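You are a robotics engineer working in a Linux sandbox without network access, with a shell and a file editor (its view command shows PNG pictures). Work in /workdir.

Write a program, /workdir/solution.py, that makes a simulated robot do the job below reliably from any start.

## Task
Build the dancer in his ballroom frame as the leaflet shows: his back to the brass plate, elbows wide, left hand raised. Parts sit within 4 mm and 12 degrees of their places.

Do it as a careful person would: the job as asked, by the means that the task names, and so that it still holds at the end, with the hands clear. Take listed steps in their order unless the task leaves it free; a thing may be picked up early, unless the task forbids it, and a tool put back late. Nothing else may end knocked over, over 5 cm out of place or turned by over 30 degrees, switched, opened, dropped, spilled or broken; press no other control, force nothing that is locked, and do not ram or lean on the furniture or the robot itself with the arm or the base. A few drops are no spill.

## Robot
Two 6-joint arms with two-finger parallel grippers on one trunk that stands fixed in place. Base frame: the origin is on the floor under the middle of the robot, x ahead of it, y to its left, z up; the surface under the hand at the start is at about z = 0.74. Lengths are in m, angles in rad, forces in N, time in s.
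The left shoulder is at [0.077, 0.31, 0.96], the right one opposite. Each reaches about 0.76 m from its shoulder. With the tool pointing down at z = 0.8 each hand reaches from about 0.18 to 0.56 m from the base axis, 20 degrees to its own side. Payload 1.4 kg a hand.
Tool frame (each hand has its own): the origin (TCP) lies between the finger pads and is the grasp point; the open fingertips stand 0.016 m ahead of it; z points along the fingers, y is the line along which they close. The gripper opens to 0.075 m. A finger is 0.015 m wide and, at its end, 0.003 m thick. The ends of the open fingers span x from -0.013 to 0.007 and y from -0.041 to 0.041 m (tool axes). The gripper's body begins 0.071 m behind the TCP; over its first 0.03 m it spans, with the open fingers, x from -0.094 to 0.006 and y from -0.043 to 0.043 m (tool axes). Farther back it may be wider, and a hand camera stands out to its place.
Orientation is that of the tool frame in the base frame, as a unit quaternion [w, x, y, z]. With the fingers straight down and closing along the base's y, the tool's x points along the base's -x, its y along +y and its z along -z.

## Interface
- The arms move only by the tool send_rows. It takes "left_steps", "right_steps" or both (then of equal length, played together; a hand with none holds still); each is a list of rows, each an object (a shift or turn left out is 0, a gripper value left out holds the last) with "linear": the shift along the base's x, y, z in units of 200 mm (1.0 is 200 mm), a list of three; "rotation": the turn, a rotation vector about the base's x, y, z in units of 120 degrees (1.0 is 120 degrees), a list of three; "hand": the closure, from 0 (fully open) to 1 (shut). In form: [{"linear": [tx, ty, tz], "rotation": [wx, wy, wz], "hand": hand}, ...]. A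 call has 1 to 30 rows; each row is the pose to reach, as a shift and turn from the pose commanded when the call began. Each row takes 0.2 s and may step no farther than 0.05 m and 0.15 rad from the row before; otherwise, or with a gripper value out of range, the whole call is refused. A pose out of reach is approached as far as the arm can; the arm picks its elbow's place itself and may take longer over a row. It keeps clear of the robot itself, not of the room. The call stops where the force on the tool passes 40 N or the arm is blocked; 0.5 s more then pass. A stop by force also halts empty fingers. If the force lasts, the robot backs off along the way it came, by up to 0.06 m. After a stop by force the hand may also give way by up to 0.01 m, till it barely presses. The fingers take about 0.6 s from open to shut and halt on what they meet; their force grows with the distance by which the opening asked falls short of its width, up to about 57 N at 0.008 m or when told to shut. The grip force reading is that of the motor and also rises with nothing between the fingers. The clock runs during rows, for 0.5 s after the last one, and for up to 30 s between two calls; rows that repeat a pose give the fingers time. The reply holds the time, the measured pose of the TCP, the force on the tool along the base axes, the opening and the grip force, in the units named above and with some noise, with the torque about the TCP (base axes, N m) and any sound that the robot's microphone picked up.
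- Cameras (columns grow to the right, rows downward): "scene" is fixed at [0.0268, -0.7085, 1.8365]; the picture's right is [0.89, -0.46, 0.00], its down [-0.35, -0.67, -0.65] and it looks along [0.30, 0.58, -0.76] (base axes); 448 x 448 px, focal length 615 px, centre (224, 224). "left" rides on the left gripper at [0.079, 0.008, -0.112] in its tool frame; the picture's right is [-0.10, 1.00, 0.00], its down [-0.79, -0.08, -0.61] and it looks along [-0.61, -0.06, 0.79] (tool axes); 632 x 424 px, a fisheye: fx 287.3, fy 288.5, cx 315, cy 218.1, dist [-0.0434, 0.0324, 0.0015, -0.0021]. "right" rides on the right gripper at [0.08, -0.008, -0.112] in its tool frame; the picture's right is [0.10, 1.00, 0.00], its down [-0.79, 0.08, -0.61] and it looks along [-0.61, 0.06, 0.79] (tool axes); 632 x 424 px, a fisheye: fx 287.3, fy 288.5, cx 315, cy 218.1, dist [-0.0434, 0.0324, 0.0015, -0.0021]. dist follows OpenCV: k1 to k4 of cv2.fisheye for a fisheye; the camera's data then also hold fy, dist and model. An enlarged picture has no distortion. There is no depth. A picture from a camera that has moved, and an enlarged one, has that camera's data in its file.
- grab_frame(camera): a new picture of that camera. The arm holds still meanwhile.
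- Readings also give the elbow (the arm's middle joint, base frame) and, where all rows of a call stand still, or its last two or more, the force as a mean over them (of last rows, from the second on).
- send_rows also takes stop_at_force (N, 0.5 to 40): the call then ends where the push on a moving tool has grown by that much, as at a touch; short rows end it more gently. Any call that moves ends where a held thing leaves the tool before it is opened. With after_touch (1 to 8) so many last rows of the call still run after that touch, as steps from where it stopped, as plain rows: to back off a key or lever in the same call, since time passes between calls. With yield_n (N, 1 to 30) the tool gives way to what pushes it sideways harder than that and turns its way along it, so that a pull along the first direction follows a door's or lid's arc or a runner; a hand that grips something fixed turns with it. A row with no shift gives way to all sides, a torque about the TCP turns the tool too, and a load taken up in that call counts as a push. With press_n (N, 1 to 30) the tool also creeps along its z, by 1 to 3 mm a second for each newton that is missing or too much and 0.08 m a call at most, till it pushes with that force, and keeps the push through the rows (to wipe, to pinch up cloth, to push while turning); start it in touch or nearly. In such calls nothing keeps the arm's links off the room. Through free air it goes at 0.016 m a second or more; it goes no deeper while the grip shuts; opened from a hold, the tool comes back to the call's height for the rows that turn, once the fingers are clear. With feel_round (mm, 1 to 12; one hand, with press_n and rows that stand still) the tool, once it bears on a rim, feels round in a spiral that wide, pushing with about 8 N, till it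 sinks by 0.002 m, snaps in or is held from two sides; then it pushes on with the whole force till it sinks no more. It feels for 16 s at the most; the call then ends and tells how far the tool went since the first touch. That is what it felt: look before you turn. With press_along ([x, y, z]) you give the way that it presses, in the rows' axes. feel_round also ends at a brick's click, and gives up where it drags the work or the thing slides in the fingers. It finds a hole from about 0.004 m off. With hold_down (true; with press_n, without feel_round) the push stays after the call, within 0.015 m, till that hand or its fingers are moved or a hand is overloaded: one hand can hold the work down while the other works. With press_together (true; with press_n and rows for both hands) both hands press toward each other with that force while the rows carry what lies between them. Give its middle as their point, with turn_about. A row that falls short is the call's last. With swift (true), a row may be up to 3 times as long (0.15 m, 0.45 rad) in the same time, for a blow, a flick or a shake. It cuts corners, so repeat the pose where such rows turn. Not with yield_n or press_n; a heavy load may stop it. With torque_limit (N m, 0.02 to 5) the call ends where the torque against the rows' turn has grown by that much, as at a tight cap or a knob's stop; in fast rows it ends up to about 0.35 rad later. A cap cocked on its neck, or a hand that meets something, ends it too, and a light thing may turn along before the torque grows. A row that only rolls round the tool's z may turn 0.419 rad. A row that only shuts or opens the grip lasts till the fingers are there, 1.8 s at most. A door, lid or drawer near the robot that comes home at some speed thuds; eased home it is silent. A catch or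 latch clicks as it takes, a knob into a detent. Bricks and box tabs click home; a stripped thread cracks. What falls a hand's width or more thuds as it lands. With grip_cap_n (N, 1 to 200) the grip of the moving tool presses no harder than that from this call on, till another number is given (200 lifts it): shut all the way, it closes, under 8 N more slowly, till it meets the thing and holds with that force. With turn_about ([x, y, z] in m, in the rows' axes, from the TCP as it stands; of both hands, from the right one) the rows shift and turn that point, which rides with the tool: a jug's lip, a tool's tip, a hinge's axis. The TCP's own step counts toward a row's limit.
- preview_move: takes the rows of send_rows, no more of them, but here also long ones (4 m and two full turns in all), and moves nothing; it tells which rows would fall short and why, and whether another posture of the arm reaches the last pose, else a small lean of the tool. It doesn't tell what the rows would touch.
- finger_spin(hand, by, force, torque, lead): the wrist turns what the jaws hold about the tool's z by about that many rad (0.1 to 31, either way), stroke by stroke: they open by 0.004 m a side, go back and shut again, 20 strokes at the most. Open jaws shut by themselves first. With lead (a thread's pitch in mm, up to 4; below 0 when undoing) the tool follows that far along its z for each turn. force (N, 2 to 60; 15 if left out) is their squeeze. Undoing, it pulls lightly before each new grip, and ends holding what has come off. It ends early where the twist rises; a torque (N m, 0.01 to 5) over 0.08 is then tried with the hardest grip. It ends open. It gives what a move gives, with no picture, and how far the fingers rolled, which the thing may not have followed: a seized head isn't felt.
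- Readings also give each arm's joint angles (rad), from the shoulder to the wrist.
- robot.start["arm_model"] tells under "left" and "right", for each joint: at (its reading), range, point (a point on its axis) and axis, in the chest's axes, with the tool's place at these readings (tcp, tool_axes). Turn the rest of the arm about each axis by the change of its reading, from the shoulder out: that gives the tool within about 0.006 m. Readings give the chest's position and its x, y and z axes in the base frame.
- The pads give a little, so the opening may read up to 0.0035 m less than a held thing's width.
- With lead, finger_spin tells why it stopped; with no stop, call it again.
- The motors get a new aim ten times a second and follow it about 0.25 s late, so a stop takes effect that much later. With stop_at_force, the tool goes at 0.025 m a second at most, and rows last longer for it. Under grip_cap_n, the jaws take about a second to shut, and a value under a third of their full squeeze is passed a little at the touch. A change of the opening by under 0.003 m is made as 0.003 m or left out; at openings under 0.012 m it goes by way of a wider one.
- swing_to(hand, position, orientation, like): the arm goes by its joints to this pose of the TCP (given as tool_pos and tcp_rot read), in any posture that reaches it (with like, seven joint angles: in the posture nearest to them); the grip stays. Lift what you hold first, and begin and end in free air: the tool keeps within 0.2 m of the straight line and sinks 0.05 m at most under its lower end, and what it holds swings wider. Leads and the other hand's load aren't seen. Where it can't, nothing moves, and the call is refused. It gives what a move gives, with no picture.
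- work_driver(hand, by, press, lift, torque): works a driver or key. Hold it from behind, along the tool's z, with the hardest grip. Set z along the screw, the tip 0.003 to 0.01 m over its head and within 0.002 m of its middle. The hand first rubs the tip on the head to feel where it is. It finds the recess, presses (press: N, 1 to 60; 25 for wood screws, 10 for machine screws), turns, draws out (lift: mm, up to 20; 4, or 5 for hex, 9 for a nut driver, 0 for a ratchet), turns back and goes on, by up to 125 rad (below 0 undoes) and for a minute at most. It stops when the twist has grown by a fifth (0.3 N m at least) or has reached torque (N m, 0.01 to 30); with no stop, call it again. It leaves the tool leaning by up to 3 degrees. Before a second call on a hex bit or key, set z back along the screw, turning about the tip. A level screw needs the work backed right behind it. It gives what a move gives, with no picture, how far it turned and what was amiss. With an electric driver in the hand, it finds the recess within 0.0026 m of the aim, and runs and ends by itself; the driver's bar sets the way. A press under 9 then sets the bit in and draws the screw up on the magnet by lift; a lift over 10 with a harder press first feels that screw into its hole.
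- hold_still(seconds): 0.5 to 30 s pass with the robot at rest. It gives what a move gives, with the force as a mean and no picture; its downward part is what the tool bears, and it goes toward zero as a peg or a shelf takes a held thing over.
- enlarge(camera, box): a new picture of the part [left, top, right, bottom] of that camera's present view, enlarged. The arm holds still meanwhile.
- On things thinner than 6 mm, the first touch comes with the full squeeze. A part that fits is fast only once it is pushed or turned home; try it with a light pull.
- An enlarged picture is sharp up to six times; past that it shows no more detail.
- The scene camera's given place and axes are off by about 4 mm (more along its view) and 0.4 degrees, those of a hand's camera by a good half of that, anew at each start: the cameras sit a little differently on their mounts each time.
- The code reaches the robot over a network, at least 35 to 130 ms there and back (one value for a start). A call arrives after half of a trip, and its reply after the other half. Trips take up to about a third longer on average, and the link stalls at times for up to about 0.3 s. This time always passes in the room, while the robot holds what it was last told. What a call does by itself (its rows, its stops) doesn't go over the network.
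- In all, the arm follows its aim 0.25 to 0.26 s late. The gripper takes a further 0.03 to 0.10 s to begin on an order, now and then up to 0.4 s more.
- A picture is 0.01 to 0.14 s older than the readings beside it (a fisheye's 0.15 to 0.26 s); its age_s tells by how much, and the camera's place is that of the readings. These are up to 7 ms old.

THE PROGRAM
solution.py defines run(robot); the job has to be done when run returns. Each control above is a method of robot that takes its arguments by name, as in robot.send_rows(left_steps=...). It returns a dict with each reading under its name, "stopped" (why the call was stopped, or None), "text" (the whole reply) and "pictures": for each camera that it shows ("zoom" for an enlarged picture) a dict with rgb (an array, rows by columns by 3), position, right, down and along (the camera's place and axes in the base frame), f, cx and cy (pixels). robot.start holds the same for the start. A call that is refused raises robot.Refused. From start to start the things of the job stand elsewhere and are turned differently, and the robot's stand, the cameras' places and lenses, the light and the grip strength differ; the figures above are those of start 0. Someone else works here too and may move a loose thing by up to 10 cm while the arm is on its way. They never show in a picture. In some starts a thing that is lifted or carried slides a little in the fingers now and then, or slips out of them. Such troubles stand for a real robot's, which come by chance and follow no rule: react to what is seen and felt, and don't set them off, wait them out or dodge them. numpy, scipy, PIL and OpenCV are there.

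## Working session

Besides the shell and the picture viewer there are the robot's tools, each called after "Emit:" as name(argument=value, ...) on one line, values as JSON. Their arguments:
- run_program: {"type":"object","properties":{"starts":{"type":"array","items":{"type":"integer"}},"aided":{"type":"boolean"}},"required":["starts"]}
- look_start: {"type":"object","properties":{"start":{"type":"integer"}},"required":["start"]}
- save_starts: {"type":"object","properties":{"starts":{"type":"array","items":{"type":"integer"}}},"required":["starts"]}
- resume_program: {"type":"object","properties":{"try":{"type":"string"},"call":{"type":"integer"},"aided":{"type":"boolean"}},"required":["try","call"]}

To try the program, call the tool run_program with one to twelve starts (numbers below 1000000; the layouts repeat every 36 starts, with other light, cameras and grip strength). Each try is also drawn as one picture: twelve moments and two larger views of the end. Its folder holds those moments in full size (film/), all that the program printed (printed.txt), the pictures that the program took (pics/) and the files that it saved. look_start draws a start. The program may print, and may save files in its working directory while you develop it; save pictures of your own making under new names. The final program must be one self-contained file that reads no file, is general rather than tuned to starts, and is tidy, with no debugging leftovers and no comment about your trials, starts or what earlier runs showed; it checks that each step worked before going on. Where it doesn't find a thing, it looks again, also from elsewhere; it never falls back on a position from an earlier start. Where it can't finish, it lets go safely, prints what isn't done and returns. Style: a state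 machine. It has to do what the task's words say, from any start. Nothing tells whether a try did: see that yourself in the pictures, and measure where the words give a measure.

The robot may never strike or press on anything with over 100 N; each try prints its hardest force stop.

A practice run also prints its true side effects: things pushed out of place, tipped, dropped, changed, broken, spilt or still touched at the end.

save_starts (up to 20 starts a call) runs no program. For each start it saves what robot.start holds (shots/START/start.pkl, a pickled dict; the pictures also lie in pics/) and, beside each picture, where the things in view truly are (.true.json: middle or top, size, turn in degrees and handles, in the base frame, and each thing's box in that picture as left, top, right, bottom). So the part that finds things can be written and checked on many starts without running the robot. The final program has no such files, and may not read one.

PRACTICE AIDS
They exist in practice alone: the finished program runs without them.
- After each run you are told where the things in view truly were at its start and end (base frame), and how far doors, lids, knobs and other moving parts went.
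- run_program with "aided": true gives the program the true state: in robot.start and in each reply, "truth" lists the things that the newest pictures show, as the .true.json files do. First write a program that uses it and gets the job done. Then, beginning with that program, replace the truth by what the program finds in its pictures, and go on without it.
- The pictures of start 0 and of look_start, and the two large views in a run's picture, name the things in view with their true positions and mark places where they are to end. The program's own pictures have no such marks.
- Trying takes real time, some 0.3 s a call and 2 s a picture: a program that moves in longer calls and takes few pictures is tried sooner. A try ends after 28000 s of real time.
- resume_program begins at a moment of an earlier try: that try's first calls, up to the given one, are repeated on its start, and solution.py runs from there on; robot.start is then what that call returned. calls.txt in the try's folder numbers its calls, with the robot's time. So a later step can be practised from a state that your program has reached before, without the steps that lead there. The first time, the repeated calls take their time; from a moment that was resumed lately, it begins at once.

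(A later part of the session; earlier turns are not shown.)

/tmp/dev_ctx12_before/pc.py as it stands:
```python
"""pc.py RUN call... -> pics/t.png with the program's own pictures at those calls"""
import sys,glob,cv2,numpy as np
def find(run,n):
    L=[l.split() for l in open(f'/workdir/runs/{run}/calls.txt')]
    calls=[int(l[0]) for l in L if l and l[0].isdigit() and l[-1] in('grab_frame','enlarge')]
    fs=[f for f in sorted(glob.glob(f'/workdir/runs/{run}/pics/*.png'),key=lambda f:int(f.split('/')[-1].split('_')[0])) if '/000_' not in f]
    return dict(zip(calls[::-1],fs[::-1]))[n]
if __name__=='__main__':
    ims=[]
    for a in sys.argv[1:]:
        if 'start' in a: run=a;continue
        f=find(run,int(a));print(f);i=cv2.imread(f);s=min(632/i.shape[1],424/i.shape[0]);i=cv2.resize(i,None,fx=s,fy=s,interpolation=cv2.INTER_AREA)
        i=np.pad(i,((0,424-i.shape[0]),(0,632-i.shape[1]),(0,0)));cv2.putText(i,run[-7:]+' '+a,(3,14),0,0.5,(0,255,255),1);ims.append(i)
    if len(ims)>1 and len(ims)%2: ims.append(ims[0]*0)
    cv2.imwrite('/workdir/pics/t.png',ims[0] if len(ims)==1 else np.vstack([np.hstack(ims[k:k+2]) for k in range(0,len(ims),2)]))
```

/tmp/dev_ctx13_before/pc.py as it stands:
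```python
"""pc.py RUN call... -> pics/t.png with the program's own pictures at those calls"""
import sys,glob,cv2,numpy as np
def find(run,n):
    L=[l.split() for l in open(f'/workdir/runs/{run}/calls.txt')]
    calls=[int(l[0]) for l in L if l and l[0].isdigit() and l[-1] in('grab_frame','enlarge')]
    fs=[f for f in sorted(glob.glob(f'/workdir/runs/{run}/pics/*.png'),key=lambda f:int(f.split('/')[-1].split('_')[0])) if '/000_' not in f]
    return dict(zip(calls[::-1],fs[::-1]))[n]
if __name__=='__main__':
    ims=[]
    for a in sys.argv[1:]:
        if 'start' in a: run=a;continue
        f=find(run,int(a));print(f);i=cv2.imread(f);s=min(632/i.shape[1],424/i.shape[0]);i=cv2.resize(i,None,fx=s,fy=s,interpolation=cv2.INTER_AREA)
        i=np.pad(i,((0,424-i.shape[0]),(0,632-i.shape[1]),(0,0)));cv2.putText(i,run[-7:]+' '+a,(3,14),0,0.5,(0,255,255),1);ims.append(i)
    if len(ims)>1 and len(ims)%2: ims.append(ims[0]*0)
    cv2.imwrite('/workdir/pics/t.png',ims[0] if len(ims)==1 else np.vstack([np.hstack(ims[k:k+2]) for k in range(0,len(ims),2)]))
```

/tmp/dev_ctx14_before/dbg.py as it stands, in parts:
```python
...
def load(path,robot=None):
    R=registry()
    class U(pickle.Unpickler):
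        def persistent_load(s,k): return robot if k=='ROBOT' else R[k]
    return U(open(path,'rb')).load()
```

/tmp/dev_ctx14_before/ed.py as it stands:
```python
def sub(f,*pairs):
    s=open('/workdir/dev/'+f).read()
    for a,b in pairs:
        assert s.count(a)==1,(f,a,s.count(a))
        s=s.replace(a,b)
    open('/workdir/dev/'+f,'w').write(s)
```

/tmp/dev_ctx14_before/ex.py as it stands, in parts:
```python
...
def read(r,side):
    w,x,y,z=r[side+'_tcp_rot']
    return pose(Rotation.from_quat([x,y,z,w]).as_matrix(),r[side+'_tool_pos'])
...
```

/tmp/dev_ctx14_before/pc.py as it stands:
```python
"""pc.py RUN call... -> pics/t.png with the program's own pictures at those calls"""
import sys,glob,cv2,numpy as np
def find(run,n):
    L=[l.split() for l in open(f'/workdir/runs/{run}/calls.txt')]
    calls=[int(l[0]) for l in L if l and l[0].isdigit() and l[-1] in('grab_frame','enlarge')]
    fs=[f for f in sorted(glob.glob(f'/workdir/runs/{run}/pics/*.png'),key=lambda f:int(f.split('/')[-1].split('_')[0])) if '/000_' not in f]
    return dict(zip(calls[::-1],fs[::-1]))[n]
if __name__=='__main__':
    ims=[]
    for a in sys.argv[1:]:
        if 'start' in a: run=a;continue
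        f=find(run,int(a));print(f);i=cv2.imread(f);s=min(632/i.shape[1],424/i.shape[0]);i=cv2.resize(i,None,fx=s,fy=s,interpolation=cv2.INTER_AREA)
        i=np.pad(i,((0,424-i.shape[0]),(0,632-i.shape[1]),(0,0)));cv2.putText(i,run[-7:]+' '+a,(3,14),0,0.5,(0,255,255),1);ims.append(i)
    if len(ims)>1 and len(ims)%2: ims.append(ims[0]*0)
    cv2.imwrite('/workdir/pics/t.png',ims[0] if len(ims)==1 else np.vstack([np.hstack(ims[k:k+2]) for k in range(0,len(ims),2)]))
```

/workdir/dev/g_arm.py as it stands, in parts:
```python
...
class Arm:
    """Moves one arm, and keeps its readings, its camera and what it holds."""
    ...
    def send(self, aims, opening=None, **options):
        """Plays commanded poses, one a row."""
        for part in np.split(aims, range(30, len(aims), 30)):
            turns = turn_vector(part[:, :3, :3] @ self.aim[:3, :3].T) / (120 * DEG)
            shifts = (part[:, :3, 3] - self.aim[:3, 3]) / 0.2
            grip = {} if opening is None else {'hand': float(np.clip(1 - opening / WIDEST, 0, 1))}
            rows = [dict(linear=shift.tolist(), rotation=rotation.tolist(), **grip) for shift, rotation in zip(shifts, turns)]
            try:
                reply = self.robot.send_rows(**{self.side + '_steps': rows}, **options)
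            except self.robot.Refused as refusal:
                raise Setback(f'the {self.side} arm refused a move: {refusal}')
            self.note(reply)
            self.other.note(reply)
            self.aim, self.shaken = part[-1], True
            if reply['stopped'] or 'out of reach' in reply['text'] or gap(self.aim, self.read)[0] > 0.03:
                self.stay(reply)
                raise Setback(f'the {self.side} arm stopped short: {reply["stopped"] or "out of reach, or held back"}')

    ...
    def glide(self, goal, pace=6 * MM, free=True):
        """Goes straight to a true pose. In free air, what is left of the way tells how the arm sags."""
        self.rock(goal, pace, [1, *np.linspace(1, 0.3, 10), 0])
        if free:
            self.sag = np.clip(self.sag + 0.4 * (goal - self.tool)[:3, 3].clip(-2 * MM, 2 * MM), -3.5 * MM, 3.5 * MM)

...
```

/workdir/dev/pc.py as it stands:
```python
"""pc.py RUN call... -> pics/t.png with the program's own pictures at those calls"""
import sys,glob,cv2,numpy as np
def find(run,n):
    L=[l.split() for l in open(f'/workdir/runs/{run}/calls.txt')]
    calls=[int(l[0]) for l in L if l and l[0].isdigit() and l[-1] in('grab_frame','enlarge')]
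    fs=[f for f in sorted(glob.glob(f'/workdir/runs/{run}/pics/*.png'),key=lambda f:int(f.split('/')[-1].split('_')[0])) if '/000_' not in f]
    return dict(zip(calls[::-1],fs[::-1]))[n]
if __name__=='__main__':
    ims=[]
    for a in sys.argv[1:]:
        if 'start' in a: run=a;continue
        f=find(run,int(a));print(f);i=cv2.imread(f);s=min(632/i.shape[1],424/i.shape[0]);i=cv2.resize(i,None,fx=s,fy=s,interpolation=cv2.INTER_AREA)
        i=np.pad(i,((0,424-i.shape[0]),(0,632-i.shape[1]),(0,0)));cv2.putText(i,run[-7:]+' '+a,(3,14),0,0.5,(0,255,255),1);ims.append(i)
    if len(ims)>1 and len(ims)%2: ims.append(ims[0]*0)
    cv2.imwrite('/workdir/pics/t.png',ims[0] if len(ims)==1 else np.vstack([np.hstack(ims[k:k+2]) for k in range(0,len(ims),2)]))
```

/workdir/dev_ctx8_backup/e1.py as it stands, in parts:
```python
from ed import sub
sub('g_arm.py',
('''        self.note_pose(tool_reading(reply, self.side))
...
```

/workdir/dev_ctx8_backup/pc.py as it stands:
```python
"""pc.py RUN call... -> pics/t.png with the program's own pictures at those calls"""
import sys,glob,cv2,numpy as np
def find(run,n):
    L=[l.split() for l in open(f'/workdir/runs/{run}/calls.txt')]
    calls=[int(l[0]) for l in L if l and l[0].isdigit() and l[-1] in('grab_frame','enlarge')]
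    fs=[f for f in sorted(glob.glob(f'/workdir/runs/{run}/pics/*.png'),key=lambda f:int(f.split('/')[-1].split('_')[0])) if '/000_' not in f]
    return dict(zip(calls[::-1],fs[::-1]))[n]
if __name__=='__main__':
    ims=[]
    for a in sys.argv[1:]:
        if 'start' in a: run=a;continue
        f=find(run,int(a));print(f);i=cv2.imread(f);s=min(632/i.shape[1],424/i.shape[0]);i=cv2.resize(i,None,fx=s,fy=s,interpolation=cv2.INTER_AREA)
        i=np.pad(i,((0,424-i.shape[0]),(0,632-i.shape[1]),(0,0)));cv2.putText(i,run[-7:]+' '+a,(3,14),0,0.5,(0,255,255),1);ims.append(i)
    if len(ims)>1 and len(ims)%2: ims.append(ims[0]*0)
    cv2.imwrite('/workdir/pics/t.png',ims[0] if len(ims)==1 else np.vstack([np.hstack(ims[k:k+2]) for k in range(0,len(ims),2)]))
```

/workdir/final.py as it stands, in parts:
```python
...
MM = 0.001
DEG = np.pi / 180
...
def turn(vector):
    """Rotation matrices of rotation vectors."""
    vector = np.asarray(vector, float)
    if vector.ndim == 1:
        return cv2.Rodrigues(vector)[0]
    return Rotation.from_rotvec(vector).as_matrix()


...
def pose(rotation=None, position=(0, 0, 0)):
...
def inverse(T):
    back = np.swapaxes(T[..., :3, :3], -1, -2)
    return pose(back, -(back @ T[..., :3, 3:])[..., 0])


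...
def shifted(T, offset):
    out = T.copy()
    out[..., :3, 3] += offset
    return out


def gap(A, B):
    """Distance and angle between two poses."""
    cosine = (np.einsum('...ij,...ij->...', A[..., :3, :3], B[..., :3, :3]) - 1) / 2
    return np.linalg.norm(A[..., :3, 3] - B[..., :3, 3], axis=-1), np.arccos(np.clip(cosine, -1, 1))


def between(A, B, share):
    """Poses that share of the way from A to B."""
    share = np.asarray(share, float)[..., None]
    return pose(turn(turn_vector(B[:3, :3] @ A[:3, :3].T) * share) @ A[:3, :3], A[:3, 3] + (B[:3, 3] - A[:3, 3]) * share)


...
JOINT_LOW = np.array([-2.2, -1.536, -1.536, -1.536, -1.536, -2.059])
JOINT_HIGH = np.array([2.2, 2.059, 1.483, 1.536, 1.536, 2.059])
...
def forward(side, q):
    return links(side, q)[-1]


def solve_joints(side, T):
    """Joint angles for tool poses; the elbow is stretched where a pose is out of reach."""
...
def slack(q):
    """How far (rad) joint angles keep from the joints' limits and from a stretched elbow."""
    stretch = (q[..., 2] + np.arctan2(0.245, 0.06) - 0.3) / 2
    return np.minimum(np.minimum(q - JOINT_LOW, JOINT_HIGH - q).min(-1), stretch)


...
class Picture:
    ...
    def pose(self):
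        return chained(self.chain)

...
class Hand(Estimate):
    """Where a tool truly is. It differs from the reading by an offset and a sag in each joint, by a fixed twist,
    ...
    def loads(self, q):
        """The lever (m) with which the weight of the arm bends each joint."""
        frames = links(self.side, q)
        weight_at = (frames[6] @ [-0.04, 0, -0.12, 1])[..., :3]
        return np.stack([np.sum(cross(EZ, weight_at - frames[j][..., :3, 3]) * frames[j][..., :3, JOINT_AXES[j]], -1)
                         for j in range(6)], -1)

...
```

```bash
cd /workdir; cat dev/h_room.py; cat dev/e_belief.py
```

```text
from g_arm import *


# ---------------------------------------------------------------- the room: looking and getting about

def sphere(count):
    k = np.arange(count) + 0.5
    z, around = 1 - 2 * k / count, k * np.pi * (3 - 5 ** 0.5)
    return np.stack([np.sqrt(1 - z * z) * np.cos(around), np.sqrt(1 - z * z) * np.sin(around), z], 1)


def passing(points):
    """How near to the origin the straight line between each two of the points passes."""
    products = points @ points.T
    own = np.diag(products)[:, None]
    lengths = own + own.T - 2 * products + 1e-9
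    share = ((own - products) / lengths).clip(0, 1)
    return np.sqrt((own - 2 * share * (own - products) + share ** 2 * lengths).clip(0))


# How well a pose is known: across and along the upright (for a grip, the line of the fingers), in tilt and about it.
PLAY, GRIP_PLAY, SEAT_PLAY = (1.5 * MM, 1.5 * MM, 0.05, 0.05), (2 * MM, 0.7 * MM, 0.04, 0.08), (0.5 * MM, 1 * MM, 0.02, 0.04)
OPEN = 17 * MM    # the clearance that quick moves need
RAISED = np.array([(-0.45, 0.2, 1.2), (-0.45, -0.1, 1.1), (-0.3, -0.5, 1), (0, -0.6, 0.6)])    # shoulder, elbow and wrist of high postures


class Room:
    """Both arms and everything that they know of."""

    def __init__(self, robot):
        self.robot, self.belief, self.random = robot, Belief(), np.random.default_rng(0)
        self.arms = [Arm(robot, side, self.belief) for side in ('left', 'right')]
        self.arms[0].other, self.arms[1].other = self.arms[::-1]
        self.table = Estimate(pose(position=(0.4, 0.13, TABLE_HEIGHT)))
        self.belief.restart(self.table, np.diag(np.square([0.1, 0.1, 1e-4, 2e-4, 2e-4, 0.01])))
        self.mats = [self.add('mat', MAT, shifted(self.table.T, side * MAT_OFFSET * EY), (6 * MM, 1e-4, 2e-4, 0.025), self.table)
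                     for side in (1, -1)]
        self.stands = [Thing('stands', shape, np.eye(4), mat) for shape, mat in zip(STANDS, self.mats)]
        self.basket = Thing('basket', BASKET, np.eye(4), self.table)
        self.beam = Thing('beam', BEAM, np.eye(4))
        self.leaflet = self.plinth = None
        self.parts, self.unknown, self.lost = [], [], []

    def holder(self, part):
        return next((arm for arm in self.arms if arm.held is part), None)

    @property
    def things(self):
        found = [thing for thing in (self.leaflet, self.plinth) if thing]
        return self.mats + self.stands + [self.basket, self.beam] + found + self.parts

    @property
    def loose(self):
        return [part for part in self.parts if part.carrier is not self.plinth]

    def remove(self, part):
        self.parts.remove(part)
        self.lost.append(part.middle)
        self.belief.forget(part)

    def mat_near(self, point):
        return self.mats[int(point[1] < self.table.T[1, 3])]

    def add(self, kind, shape, T, play, carrier=None):
        carrier = carrier or self.mat_near(T[:3, 3])
        thing = Thing(kind, shape, inverse(carrier.pose) @ T, carrier)
        self.belief.restart(thing, thing.scatter(*play))
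        return thing

    def assume(self, part, T, carrier):
        """Takes a part to be in about this pose, whatever was known before."""
        part.put(T, carrier)
        held = isinstance(carrier, Hand)
        self.belief.restart(part, part.scatter(*GRIP_PLAY, carrier.T[:3, 1]) if held else part.scatter(*PLAY))

    # ------------------------------------------------------------ looking

    def snap(self, arm, point=None, width=None):
        """A whole picture, or an enlarged one around a point."""
        picture, other = arm.frame() if point is None else arm.zoom(point, width), arm.other
        picture.blockers += [(finger.shape, finger.chain) for finger in other.fingers]
        picture.blockers += [(shape, [Node(T)]) for shape, T in other.outline(other.tool)[2:] if picture.may_show(shape, T)]
        return picture

    def views(self, pictures, things):
        """For each picture, those of the things that it may show, and what else may hide them."""
        views = []
        for picture in pictures:
            near = [thing for thing in dict.fromkeys(self.things + things) if picture.may_show(thing.shape, thing.pose)]
            views.append((picture, [(t.shape, t.chain) for t in near if t in things],
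                          [(t.shape, t.chain) for t in near if t not in things and t.kind != 'mat']))
        return views

    def observe(self, pictures, things, reach, count=160, least=0.25, nudges=()):
        """Fits things to pictures and learns from those whose contours are there. Gives each one's support,
        or None where too little of it is in view. nudges: estimates, with poses for the fit to begin from."""
        verdict = dict.fromkeys(things)
        while things and pictures:
            fit = self.belief.propose(self.views(pictures, things), reach, count, nudges)
            for thing in things:
                share, points = fit.support(thing)
                verdict[thing] = share if points >= 12 else None
            absent = [thing for thing in things if verdict[thing] is not None and verdict[thing] < least]
            if not absent:
                self.belief.accept(fit)
                break
            fit.undo()
            things = [thing for thing in things if thing not in absent]
        return verdict

    def track(self, thing, pictures):
        """Learns from a loose thing in pictures, and follows it if it has shifted a little.
        Tells whether it is there, or gives None where too little of its place is in view."""
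        for shift in (0, 0.01):
            self.belief.loosen(thing, thing.scatter(shift, 0, 0, 10 * shift))
            share = self.observe(pictures, [thing], 5 * MM + 2 * shift, least=0.45)[thing]
            if share is None or share >= 0.45:
                return share and True
        return False

    def replace(self, old, kind, shape, T):
        """Puts a large thing at a new pose, if there is one."""
        if T is None:
            return old
        if old is None:
            return self.add(kind, shape, T, (4 * MM, 0.2 * MM, 0.001, 0.03), self.table)
        old.put(T, self.table)
        self.belief.restart(old, old.scatter(4 * MM, 0.2 * MM, 0.001, 0.03))
        return old

    def keep(self, picture, arm):
        """Fixes a picture to the table as it is now, for use after the arm has gone on."""
        if self.plinth:
            picture.blockers.append((PLINTH, self.plinth.chain))
        return picture.freeze(self.mats[self.arms.index(arm)])

    # ------------------------------------------------------------ getting about

    def space(self, arm=None, without=(), extra=()):
        """What an arm has to keep clear of; without an arm, the room alone."""
        hands = [a.hand for a in self.arms if arm is None or a is arm]
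        obstacles = [(t.shape, t.pose) for t in self.things + self.unknown if t not in without and t.carrier not in hands]
        floors = [mat.pose for mat in self.mats], self.plinth and self.plinth.pose
        if arm is None:
            return Space(obstacles + list(extra), *floors)
        other = arm.other
        obstacles += hand_outline(other.tool, other.opening)
        return Space(obstacles + list(extra), *floors, ball_centres(other.side, solve_joints(other.side, other.tool)))

    def clearance(self, arm, space, tools):
        """How far the arm, as it is now and with what it holds, would keep from everything."""
        out = np.minimum(space.hand_clear(tools, arm.opening), space.arm_clear(arm.hand, tools))
        return out if arm.held is None else np.minimum(out, space.clear(arm.held.shape, tools @ arm.held.T))

    def way_out(self, arm, tool, space):
        """The pose in the open that is safest to reach in a straight line from a tool pose, or the one nearest to that."""
        start = self.clearance(arm, space, tool[None])[0]
        best = 100 * max(OPEN - start, 0), tool
        ways = np.concatenate([[EZ, -tool[:3, 2]], sphere(50)[:35]])
        costs, least = np.zeros(len(ways)), min(slack(arm.hand.joints(tool)), 0.04) - 0.01
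        for distance in np.arange(5, 180, 5) * MM:
            if not len(ways) or costs.min() >= best[0]:
                break
            tools = pose(tool[:3, :3], tool[:3, 3] + ways * distance)
            clear = self.clearance(arm, space, tools)
            costs += 5 * MM * (1 + 3 * np.exp(-(clear - min(start, 0)) / (3 * MM)))
            costs[(clear < min(start, 4 * MM) - 1.2 * MM) | (slack(arm.hand.joints(tools, rough=True)) < least)] = np.inf
            total = costs + 100 * (OPEN - clear).clip(0)
            if total.min() < best[0]:
                best = total.min(), tools[total.argmin()]
            ways, costs = ways[costs < best[0]], costs[costs < best[0]]
        return best[1]

    def overhang(self, arm, q):
        """How much the way between each two joint readings takes what the hand holds near or past the table's edge."""
        tools = forward(arm.side, np.linspace(q[:, None], q, 7)[1::2])
        places = apply(inverse(self.table.T), tools[..., :3, 3])[..., :2]
        inside = np.minimum(places - TABLE_LOW, TABLE_HIGH - places).min(-1)
        return (1 - inside / 0.09).clip(0, 1.5).mean(0)

    def route(self, arm, goal, space, margin=OPEN + 1 * MM):
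        """Stops (joint readings) on a way to a tool pose that is free by the margin, or None."""
        ends, rest = np.stack([arm.tool, goal]), REST[arm.side]
        lifts = np.array([0.03, 0.06, 0.1, 0.16, 0.24])[:, None]
        near = [pose(T[:3, :3], T[:3, 3] + lifts * way) for T in ends
                for way in (EZ, -T[:3, 2], unit(BASE[arm.side] + 0.3 * EZ - T[:3, 3]))]
        q = arm.hand.joints(np.concatenate([ends] + near))
        mixed = q[0] + self.random.random((60, 1)) * (q[1] - q[0])
        mixed[:, 1:4] += self.random.random((60, 1)) * (RAISED[1] - mixed[:, 1:4])
        beside = q[:2, None] + self.random.normal(size=(2, 20, 6)) * 0.2
        raised = [[end[0], *posture, *share * end[4:]] for end in q[:2] for posture in RAISED for share in (0, 1)]
        q = np.concatenate([q, mixed + self.random.normal(size=(60, 6)) * 0.18, *beside, raised, [rest]])
        tools = arm.hand.true(q)
        clear = self.clearance(arm, space, tools)
        keep = (slack(q) > 0.03) & (clear > min(clear[:2].min(), margin) + 4 * MM)
        keep[:2] = True
        q, tools = q[keep], tools[keep]
        shifts, turns = gap(tools[:, None], tools)
        rows = np.maximum(np.maximum(shifts / 0.045, turns / 0.14), np.abs(q[:, None] - q).max(-1) / 0.14) + 3
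        costs, checked = rows * (1 + 3 * self.overhang(arm, q) if arm.held else 1), set()
        for _ in range(200):
            before = dijkstra(costs, indices=0, return_predecessors=True)[1]
            if before[1] < 0:
                return None
            path = [1]
            while path[0]:
                path.insert(0, before[path[0]])
            for a, b in zip(path, path[1:]):
                if (a, b) not in checked:
                    leg = np.linspace(q[a], q[b], int(rows[a, b] * 4))
                    on_way = arm.hand.true(leg)
                    shift, angle = gap(on_way[:, None], ends)
                    needed = (clear[:2] - 4 * MM + 0.1 * (shift + 0.05 * angle)).min(1).clip(max=margin)
                    spare = self.clearance(arm, space, on_way) - needed
                    if spare.min() < 0:
                        costs += 2 * (costs > 0) * np.exp(-(passing(q - leg[spare.argmin()]) / 0.25) ** 2)
                        costs[a, b] = costs[b, a] = 0
                        break
                    checked.add((a, b))
            else:
                return q[path[1:]]
        return None

    def withdraw(self, arm):
        """Takes a hand into the open."""
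        tool = self.way_out(arm, arm.tool, self.space(arm))
        if gap(tool, arm.tool)[0] > 1 * MM:
            arm.glide(tool, 8 * MM)

    def travel(self, arm, goal, make_way=True):
        """Takes an arm to a tool pose, or to the open before it. The other arm makes way where it has to;
        where there is only a narrow way, the arm goes slowly."""
        self.withdraw(arm)
        for attempt, (margin, pace) in enumerate([(18 * MM, 1), (18 * MM, 1), (13 * MM, 0.5), (10 * MM, 0.3)]):
            space = self.space(arm)
            blocked = self.clearance(arm, space, goal[None]) < np.minimum(self.clearance(arm, self.space(), goal[None]), OPEN) - 2 * MM
            stops = None if make_way and blocked[0] and not attempt else self.route(arm, self.way_out(arm, goal, space), space, margin)
            if stops is not None:
                return arm.follow(stops, pace if arm.held is None else 0.8 * pace)
            if make_way:
                self.dismiss(arm.other)
        raise Setback(f'no free way for the {arm.side} arm')

    def park(self, arm):
        if np.abs(arm.hand.q - REST[arm.side]).max() > 0.1:
            self.travel(arm, arm.hand.true(REST[arm.side]), make_way=False)

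    def dismiss(self, arm):
        """Parks an arm; where the other one bars its way, that one goes first."""
        try:
            self.park(arm)
        except Setback:
            self.park(arm.other)
            self.park(arm)

    def viewpoints(self, arm, points, distance, dislike, space, covers):
        """Tool poses, best first, from which the arm's camera sees the points past the covers.
        dislike: the cost of each direction from the points to the camera."""
        count, target = 6000, points.mean(0)
        ways = sphere(count * 2)[:int(count * 1.15)][self.random.permutation(int(count * 1.15))[:count]]
        far, roll = self.random.uniform(0.9, 1.9, count), self.random.uniform(0, 2 * np.pi, count)
        up, aside = self.random.uniform(12, 30, count) * DEG, self.random.uniform(-20, 20, count) * DEG
        axes = frame(-ways, [0.3, 0.9, 0.1]) @ about(2, roll) @ about(1, aside) @ about(0, -up)
        tools = pose(axes, target + ways * (distance * far)[:, None]) @ inverse(arm.camera)
        q = arm.hand.joints(tools, rough=True)
        cost = dislike(ways) + 1.5 * np.abs(far - 1) + 0.3 * np.abs(q - arm.hand.q).max(1) + np.abs(up - 18 * DEG) + 0.5 * np.abs(aside)
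        cost[(slack(q) < 0.06) | (tools[:, 2, 3] < TABLE_HEIGHT + 0.035)] = np.inf
        order = np.argsort(cost)[:min(400, np.isfinite(cost).sum())]
        found = []
        for batch in np.array_split(order, 8):
            for k in batch[self.clearance(arm, space, tools[batch]) > OPEN + 2 * MM] if len(batch) else ():
                camera, own = tools[k] @ arm.camera, [(finger.shape, tools[k] @ finger.T) for finger in arm.fingers]
                outside = ~arm.lens.contains(arm.lens.pixels(apply(inverse(camera), points)))
                found.append((cost[k] + 4 * (outside | hidden(points, camera[:3, 3], covers + own)).mean(), k))
                if len(found) >= 25:
                    break
            if len(found) >= 25:
                break
        return [(cost, tools[k]) for cost, k in sorted(found)[:4]]

    def visit(self, arm, points, distance, dislike, work=(), subject=None):
        """Takes an arm's camera to where it sees the points; tells whether there was such a place.
        work: tool poses that the other arm is about to take; the view is meant for the first."""
        self.withdraw(arm)
        other = arm.other
        covers = [(t.shape, t.pose) for t in self.things if t.kind != 'mat' and t.carrier is not arm.hand and t is not subject]
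        covers += other.outline(work[0] if len(work) else other.tool)
        later = self.space(arm, extra=[item for tool in work for item in other.outline(tool)])
        space = self.space(arm) if len(work) else later
        for _, tool in self.viewpoints(arm, points, distance, dislike, later, covers):
            stops = self.route(arm, tool, space)
            if stops is not None:
                arm.follow(stops)
                return True
        return False
from d_parts import *


# ---------------------------------------------------------------- what the robot believes

class Estimate(Node):
    """A pose whose uncertainty the belief keeps, in the room or on a carrier (table, plinth or hand)."""
    carrier = None

    @property
    def chain(self):
        return (self.carrier.chain if self.carrier else []) + [self]

    @property
    def pose(self):
        return chained(self.chain)

    def sensitivity(self):
        return np.eye(6)

    def correct(self, change):
        self.T = self.T @ untwist(change)


class Hand(Estimate):
    """Where a tool truly is. It differs from the reading by an offset and a sag in each joint, by a fixed twist,
    by a small twist that holds only near the present posture, and by a twist of the arm's base."""
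    SPREAD = np.array([.012, .02, .02, .045, .045, .045] + [.05] * 5 + [.004] * 6 + [.001] * 3 + [.004] * 3
                      + [.007, .004, .004, .008, .02, .001])
    LOCAL = slice(17, 23)

    def __init__(self, side):
        super().__init__(np.eye(4))
        self.side, self.errors, self.q = side, np.zeros(len(self.SPREAD)), np.zeros(6)

    def loads(self, q):
        """The lever (m) with which the weight of the arm bends each joint."""
        frames = links(self.side, q)
        weight_at = (frames[6] @ [-0.04, 0, -0.12, 1])[..., :3]
        return np.stack([np.sum(cross(EZ, weight_at - frames[j][..., :3, 3]) * frames[j][..., :3, JOINT_AXES[j]], -1)
                         for j in range(6)], -1)

    def bend(self, q):
        return self.errors[:6] + np.append(0, self.errors[6:11]) * self.loads(q)

    def tip(self):
        return untwist(self.errors[11:17] + self.errors[self.LOCAL])

    def stand(self):
        base = pose(position=BASE[self.side])
        return base @ untwist(self.errors[23:]) @ inverse(base)

    def true(self, q):
        return self.stand() @ forward(self.side, q + self.bend(q)) @ self.tip()

    def joints(self, T, rough=False):
        """The joint readings at which the tool truly has these poses."""
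        q = solve_joints(self.side, inverse(self.stand()) @ T @ inverse(self.tip()))
        if rough:
            return q - self.bend(self.q)
        return q - self.bend(q - self.bend(q - self.bend(q)))

    def sensitivity(self):
        back = np.kron(np.eye(2), self.T[:3, :3].T)
        by_joint = back @ jacobian(self.side, self.q + self.bend(self.q), self.T[:3, 3])
        by_base = np.eye(6)
        by_base[:3, 3:] = cross(np.eye(3), self.T[:3, 3] - BASE[self.side]).T
        return np.hstack([by_joint, (by_joint * self.loads(self.q))[:, 1:], np.eye(6), np.eye(6), back @ by_base])

    def correct(self, change):
        self.errors += change
        self.T = self.true(self.q)


class Thing(Estimate):
    """A rigid thing."""

    def __init__(self, kind, shape, T, carrier=None):
        super().__init__(T)
        self.kind, self.shape, self.carrier = kind, shape, carrier

    @property
    def middle(self):
        return apply(self.pose, self.shape.middle)

    def put(self, T, carrier):
        """Sets the thing's pose in the room, and lets it ride on a carrier from now on."""
        self.T, self.carrier = inverse(carrier.pose) @ T, carrier

    def scatter(self, shift, lift, tilt, yaw, up=EZ):
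        """The covariance, in own axes, of a play about the thing's middle: across and along a direction in the room."""
        back = self.pose[:3, :3].T @ frame(up, [0.8, 0.5, 0.33])
        carry = np.block([[back, cross(np.eye(3), self.shape.middle) @ back], [np.zeros((3, 3)), back]])
        return carry * np.square([shift, shift, lift, tilt, tilt, yaw]) @ carry.T


class Belief:
    """A Kalman filter over both hands, both camera mounts and all things."""

    def __init__(self):
        self.slots, self.P = {}, np.zeros((0, 0))

    def restart(self, estimate, covariance):
        """Makes an estimate independent of all others."""
        if estimate not in self.slots:
            self.slots[estimate] = slice(len(self.P), len(self.P) + len(covariance))
            self.P = block_diag(self.P, covariance)
        s = self.slots[estimate]
        self.P[s] = self.P[:, s] = 0
        self.P[s, s] = covariance

    def loosen(self, estimate, covariance):
        s = self.slots[estimate]
        self.P[s, s] += covariance

    def forget(self, estimate):
        s = self.slots.pop(estimate)
        size = s.stop - s.start
        self.P = np.delete(np.delete(self.P, s, 0), s, 1)
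        self.slots = {e: t if t.start < s.start else slice(t.start - size, t.stop - size) for e, t in self.slots.items()}

    def moved(self, hand, q):
        """Takes a new joint reading; the farther the arm went, the less of its local error stays."""
        way = np.abs(q - hand.q).max()
        keep = np.exp(-way / 1.2 - min(20 * way, 0.08))
        s = np.arange(len(self.P))[self.slots[hand]][Hand.LOCAL]
        self.P[s] *= keep
        self.P[:, s] *= keep
        self.P[s, s] += (1 - keep ** 2) * Hand.SPREAD[Hand.LOCAL] ** 2
        hand.errors[Hand.LOCAL] *= keep
        hand.q = q
        hand.T = hand.true(q)

    def relate(self, views):
        """The estimates that the views depend on, and how their poses follow the filter's state."""
        chains = [chain for picture, things, _ in views for chain in [picture.chain] + [c for _, c in things]]
        nodes = list(dict.fromkeys(node for chain in chains for node in chain if node in self.slots))
        A = np.zeros((6 * len(nodes), len(self.P)))
        for k, node in enumerate(nodes):
            A[6 * k:6 * k + 6, self.slots[node]] = node.sensitivity()
            node.expect(None)
        return nodes, A

    def propose(self, views, reach, count=160, nudges=()):
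        """Fits the views. The fit has to be accepted or undone before anything else is done."""
        nodes, A = self.relate(views)
        weight = np.linalg.inv(A @ self.P @ A.T + np.eye(len(A)) * 1e-10)
        for node, T in nudges:
            node.T = T
        fit = Fit(views, ladder(reach), count, (nodes, weight))
        fit.A = A
        return fit

    def accept(self, fit):
        n = len(fit.A)
        gain = self.P @ fit.A.T @ fit.weight[:n, :n]
        change = gain @ fit.offsets()[:n]
        self.P -= gain @ (np.linalg.inv(fit.weight[:n, :n]) - np.linalg.inv(fit.H)[:n, :n]) @ gain.T
        self.P = (self.P + self.P.T) / 2
        fit.undo()
        for estimate, s in self.slots.items():
            estimate.correct(change[s])
```

```bash
cd /workdir; python dev/pc.py 044_start32 641 643 646 647 652 653; cat runs/044_start32/pics/705_zoom.json runs/044_start32/pics/704_zoom.json
```

```text
/workdir/runs/044_start32/pics/693_right.png
/workdir/runs/044_start32/pics/695_zoom.png
/workdir/runs/044_start32/pics/698_zoom.png
/workdir/runs/044_start32/pics/699_zoom.png
/workdir/runs/044_start32/pics/704_zoom.png
/workdir/runs/044_start32/pics/705_zoom.png
{"position": [0.3673, 0.2811, 0.8662], "right": [-0.4438, 0.0828, -0.8923], "down": [-0.8193, -0.4407, 0.3666], "along": [-0.3629, 0.8939, 0.2635], "f": 1481.4, "cx": -287.6, "cy": 1215.4, "age_s": 0.246}{"position": [0.2609, 0.4967, 0.8355], "right": [-0.7583, 0.6483, 0.0684], "down": [0.1842, 0.1125, 0.9764], "along": [0.6254, 0.7529, -0.2047], "f": 869.4, "cx": 315.8, "cy": 527.9, "age_s": 0.177}
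```

View /workdir/pics/t.png

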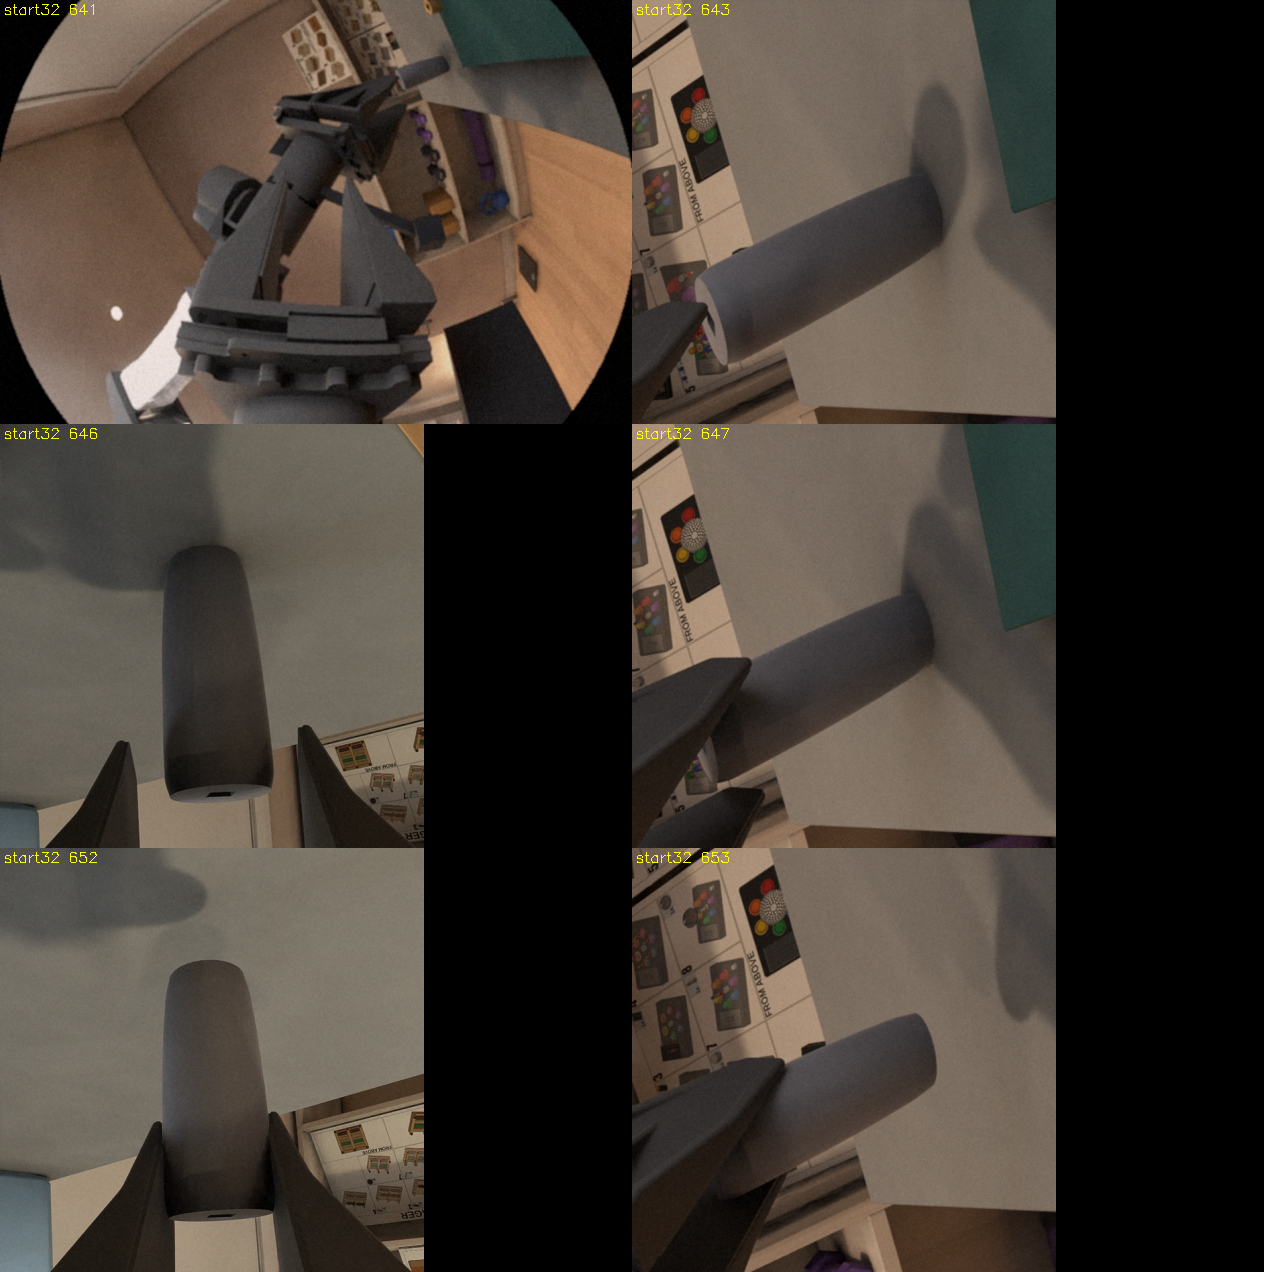

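View /workdir/runs/044_start32/film.png

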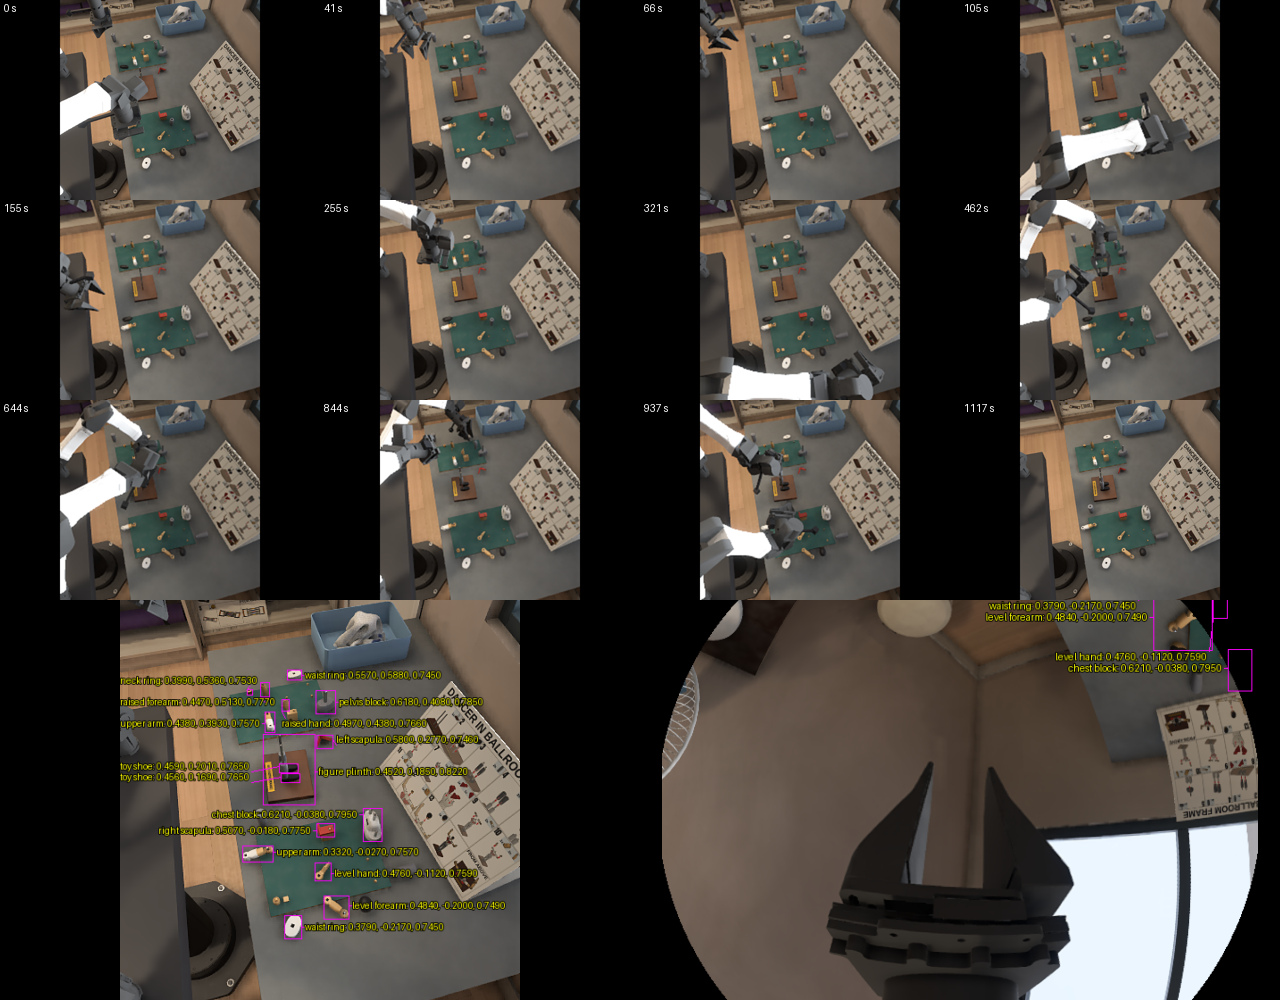

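```bash
cd /workdir/dev; cat > t28.py <<'EOF'
import json
from g_arm import *
def camT(f):
    d=json.load(open(f)); return pose(np.array([d['right'],d['down'],d['along']]).T,d['position'])
c=camT('/workdir/runs/044_start32/pics/693_right.json')
mount=pose(np.array([[0.10,1,0],[-0.79,0.08,-0.61],[-0.61,0.06,0.79]]).T,[0.08,-0.008,-0.112])
u,_,v=np.linalg.svd(mount[:3,:3]);mount[:3,:3]=u@v
u,_,v=np.linalg.svd(c[:3,:3]);c[:3,:3]=u@v
T=c@inverse(mount);q=solve_joints('right',T);print(T.round(3),q.round(3),slack(q),gap(forward('right',q),T))
h=Hand('right');print('loads',h.loads(q))
sizes=Arm.ROCKING*[1,max(h.loads(q)[1],0.24),1,1,1,1];print(sizes)
print(gap(forward('right',q+sizes),forward('right',q-sizes)))
rng=np.random.default_rng(0)
Q=rng.uniform(JOINT_LOW,JOINT_HIGH,(20000,6));Q=Q[slack(Q)>0.02]
S=Arm.ROCKING*np.stack([np.ones(len(Q)),np.maximum(h.loads(Q)[:,1],0.24)]+[np.ones(len(Q))]*4,1)
s,a=gap(forward('right',Q+S),forward('right',Q-S))
print(np.percentile(s,[50,90,99,100]),np.percentile(a,[50,90,99,100]))
EOF
python t28.py
```

```text
[[ 0.821 -0.53   0.214  0.322]
 [-0.191  0.098  0.977  0.406]
 [-0.538 -0.842 -0.021  0.899]
 [ 0.     0.     0.     1.   ]] [ 1.239  1.327 -0.697 -0.608  0.116 -1.005] 0.16661093152055081 (np.float64(1.6653345369377348e-16), np.float64(0.0))
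loads [ 0.00000000e+00  6.09864239e-01  3.53689679e-01  1.20307695e-01
 -4.22426838e-05  3.36978825e-03]
[ 0.011       0.04756941 -0.028       0.018      -0.016       0.013     ]
(np.float64(0.05398571016385993), np.float64(0.08276282909204741))
[0.01329328 0.02933813 0.04677208 0.05501929] [0.04973894 0.06855908 0.08911816 0.09761003]
```

```bash
cd /workdir/dev; python - <<'EOF'
from ed import sub
sub('g_arm.py',('''        """Plays commanded poses, one a row."""
        for part in''','''        """Plays commanded poses, one a row; a step that is longer than a row may be is cut short."""
        aims = aims.copy()
        for last, aim in zip([self.aim, *aims], aims):
            shift, angle = gap(last, aim)
            aim[:] = between(last, aim, 1 / max(shift / 0.049, angle / 0.148, 1))
        for part in'''))
EOF
cat >> t28.py <<'EOF'
class R:
    class Refused(Exception): pass
    def send_rows(s,right_steps,**k):
        P=np.array([r['linear'] for r in right_steps])*0.2; W=turn(np.array([r['rotation'] for r in right_steps])*120*DEG)
        Ts=np.concatenate([np.eye(4)[None],pose(W,P)]); a,b=gap(Ts[1:],Ts[:-1]); print(len(a),a.round(3),b.max().round(3),P[-1].round(4)); raise R.Refused('x')
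arm=Arm.__new__(Arm);arm.side='right';arm.robot=R();arm.hand=h;h.q=q;h.T=T;arm.aim=T;arm.sag=np.zeros(3)
for g in (shifted(T,[0,0,0.03]),shifted(T,[0,-0.05,0])):
    try: arm.glide(g,8*MM)
    except Setback as e: print(e)
try: arm.send(T[None])
except Setback as e: print(e)
EOF
python t28.py; python build.py; diff /workdir/final.py /workdir/solution.py; (timeout 200 python t25.py 040_start23 0.03 2 > /tmp/mock.txt 2>&1 &) ; cat rv.py; cd /workdir; python dev/rv.py 044_start26 044_start27 044_start28 044_start29
```

```text
[[ 0.821 -0.53   0.214  0.322]
 [-0.191  0.098  0.977  0.406]
 [-0.538 -0.842 -0.021  0.899]
 [ 0.     0.     0.     1.   ]] [ 1.239  1.327 -0.697 -0.608  0.116 -1.005] 0.16661093152055081 (np.float64(1.6653345369377348e-16), np.float64(0.0))
loads [ 0.00000000e+00  6.09864239e-01  3.53689679e-01  1.20307695e-01
 -4.22426838e-05  3.36978825e-03]
[ 0.011       0.04756941 -0.028       0.018      -0.016       0.013     ]
(np.float64(0.05398571016385993), np.float64(0.08276282909204741))
[0.01329328 0.02933813 0.04677208 0.05501929] [0.04973894 0.06855908 0.08911816 0.09761003]
16 [0.034 0.047 0.049 0.034 0.049 0.049 0.049 0.045 0.043 0.039 0.035 0.031
 0.027 0.022 0.018 0.008] 0.083 [ 0.   -0.    0.03]
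the right arm refused a move: x
19 [0.025 0.049 0.047 0.049 0.047 0.048 0.046 0.046 0.046 0.044 0.041 0.037
 0.034 0.03  0.026 0.023 0.019 0.016 0.007] 0.077 [ 0.   -0.05 -0.  ]
the right arm refused a move: x
1 [0.] 0.0 [0. 0. 0.]
the right arm refused a move: x
unused: []
twice: []
3200 lines; longest [146, 147, 148, 149, 149] False False
1176,1180c1176
<         """Plays commanded poses, one a row; a step that is longer than a row may be is cut short."""
<         aims = aims.copy()
<         for last, aim in zip([self.aim, *aims], aims):
<             shift, angle = gap(last, aim)
<             aim[:] = between(last, aim, 1 / max(shift / 0.049, angle / 0.148, 1))
---
>         """Plays commanded poses, one a row."""
"""the last enlarged pictures (review) of runs -> pics/t.png"""
import sys,glob
from PIL import Image,ImageDraw
runs=sys.argv[1:];S=474
o=Image.new('RGB',(S*4,S*((len(runs)+1)//2)))
for i,r in enumerate(runs):
    fs=sorted(glob.glob(f'/workdir/runs/{r}/pics/*zoom.png'),key=lambda f:int(f.split('/')[-1].split('_')[0]))[-2:]
    for j,f in enumerate(fs):
        im=Image.open(f);im.thumbnail((S,S));ImageDraw.Draw(im).text((4,4),r+' '+f.split('/')[-1],fill='yellow');o.paste(im,((i%2*2+j)*S,i//2*S))
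o.save('/workdir/pics/t.png')
```

View /workdir/pics/t.png

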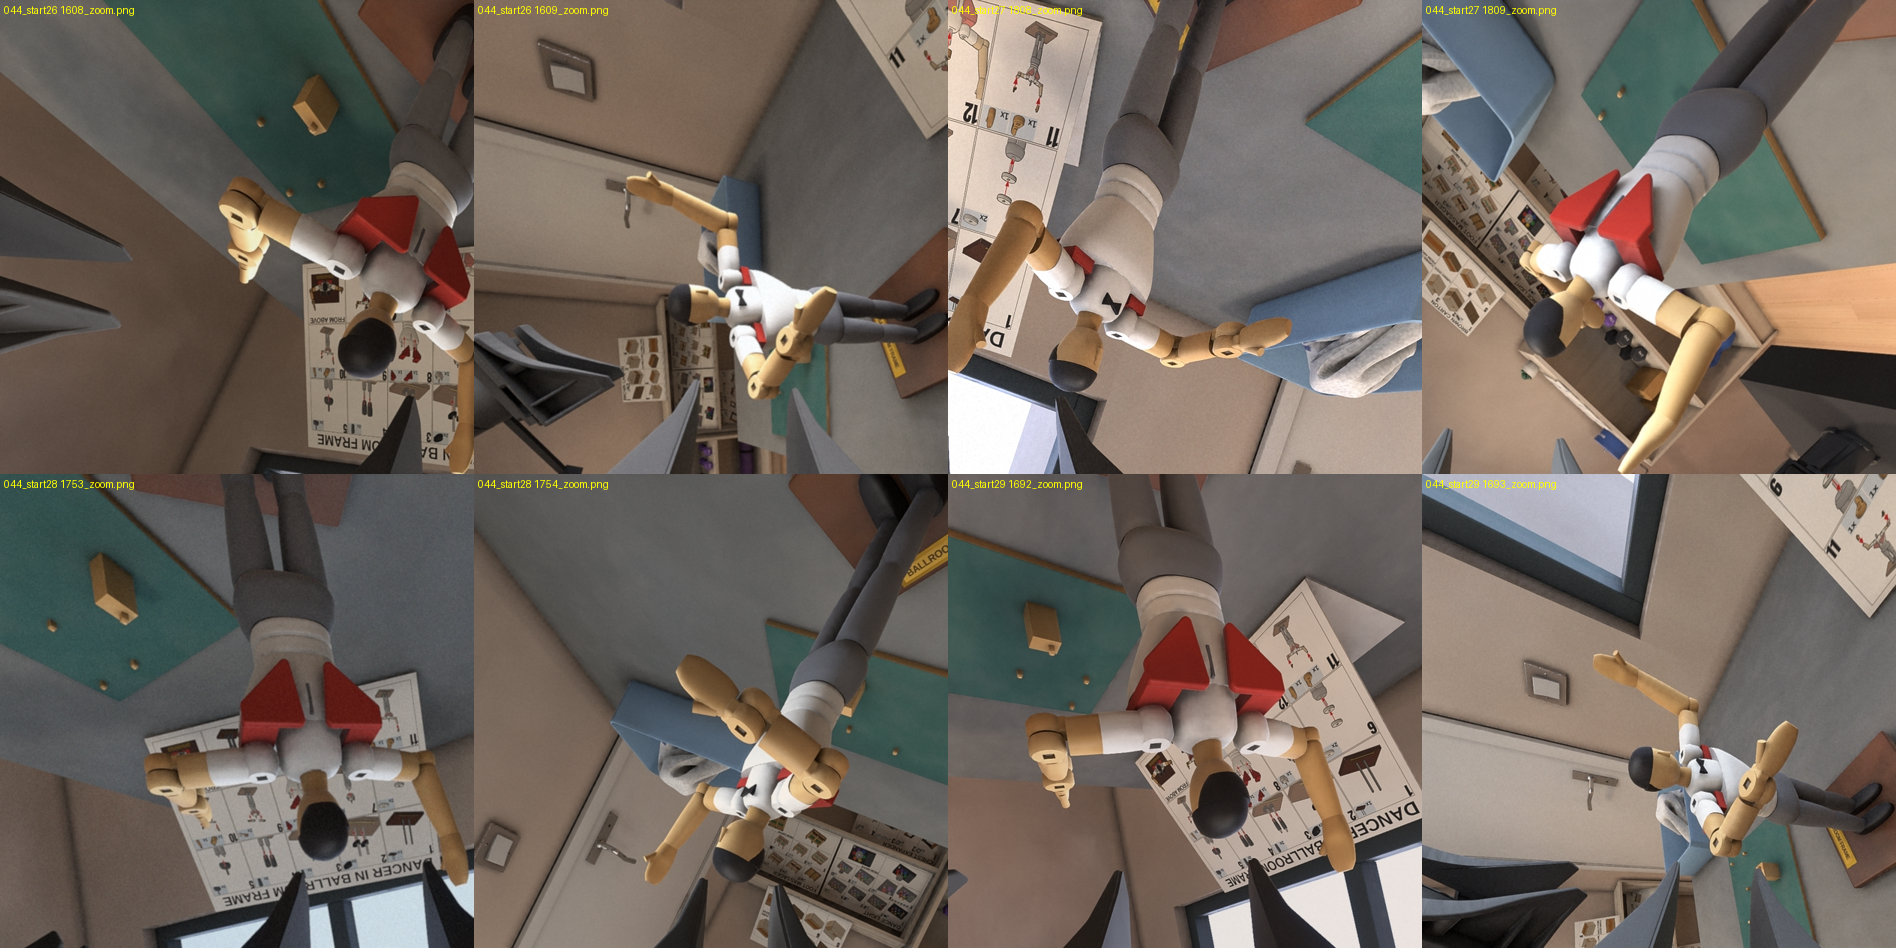

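```bash
cd /workdir; sleep 100; cat /tmp/mock.txt | tail -20
```

```text
left shoe: seated
left shoe          22s approach carry
right shoe: seated
right shoe         22s approach put_down approach carry
left shin: seated
left shin           3s approach carry
right shin: seated
right shin          7s approach carry
left thigh: seated
left thigh          5s approach carry
right thigh: seated
right thigh         3s approach carry
pelvis: seated
pelvis             22s approach carry
```

```bash
cd /workdir; pkill -f t25.py; cp final.py solution.py; cp final.py dev/final_v3.py.txt; python -c "import ast;ast.parse(open('solution.py').read())"; grep -c DBG solution.py; ls runs | sed 's/.*start//' | sort -n | uniq | tr '\n' ' '; python dev/rv.py 044_start30 044_start31 044_start33; free -m; df -h /workdir | tail -1
```

```text
0
0 1 2 3 4 5 6 7 8 9 10 11 12 13 14 15 16 17 18 19 20 21 22 23 24 25 26 27 28 29 30 31 32 33                total        used        free      shared  buff/cache   available
Mem:            3984         430        3225          13         624        3554
Swap:              0           0           0
/dev/vda        252G   29G   53G  35% /
```

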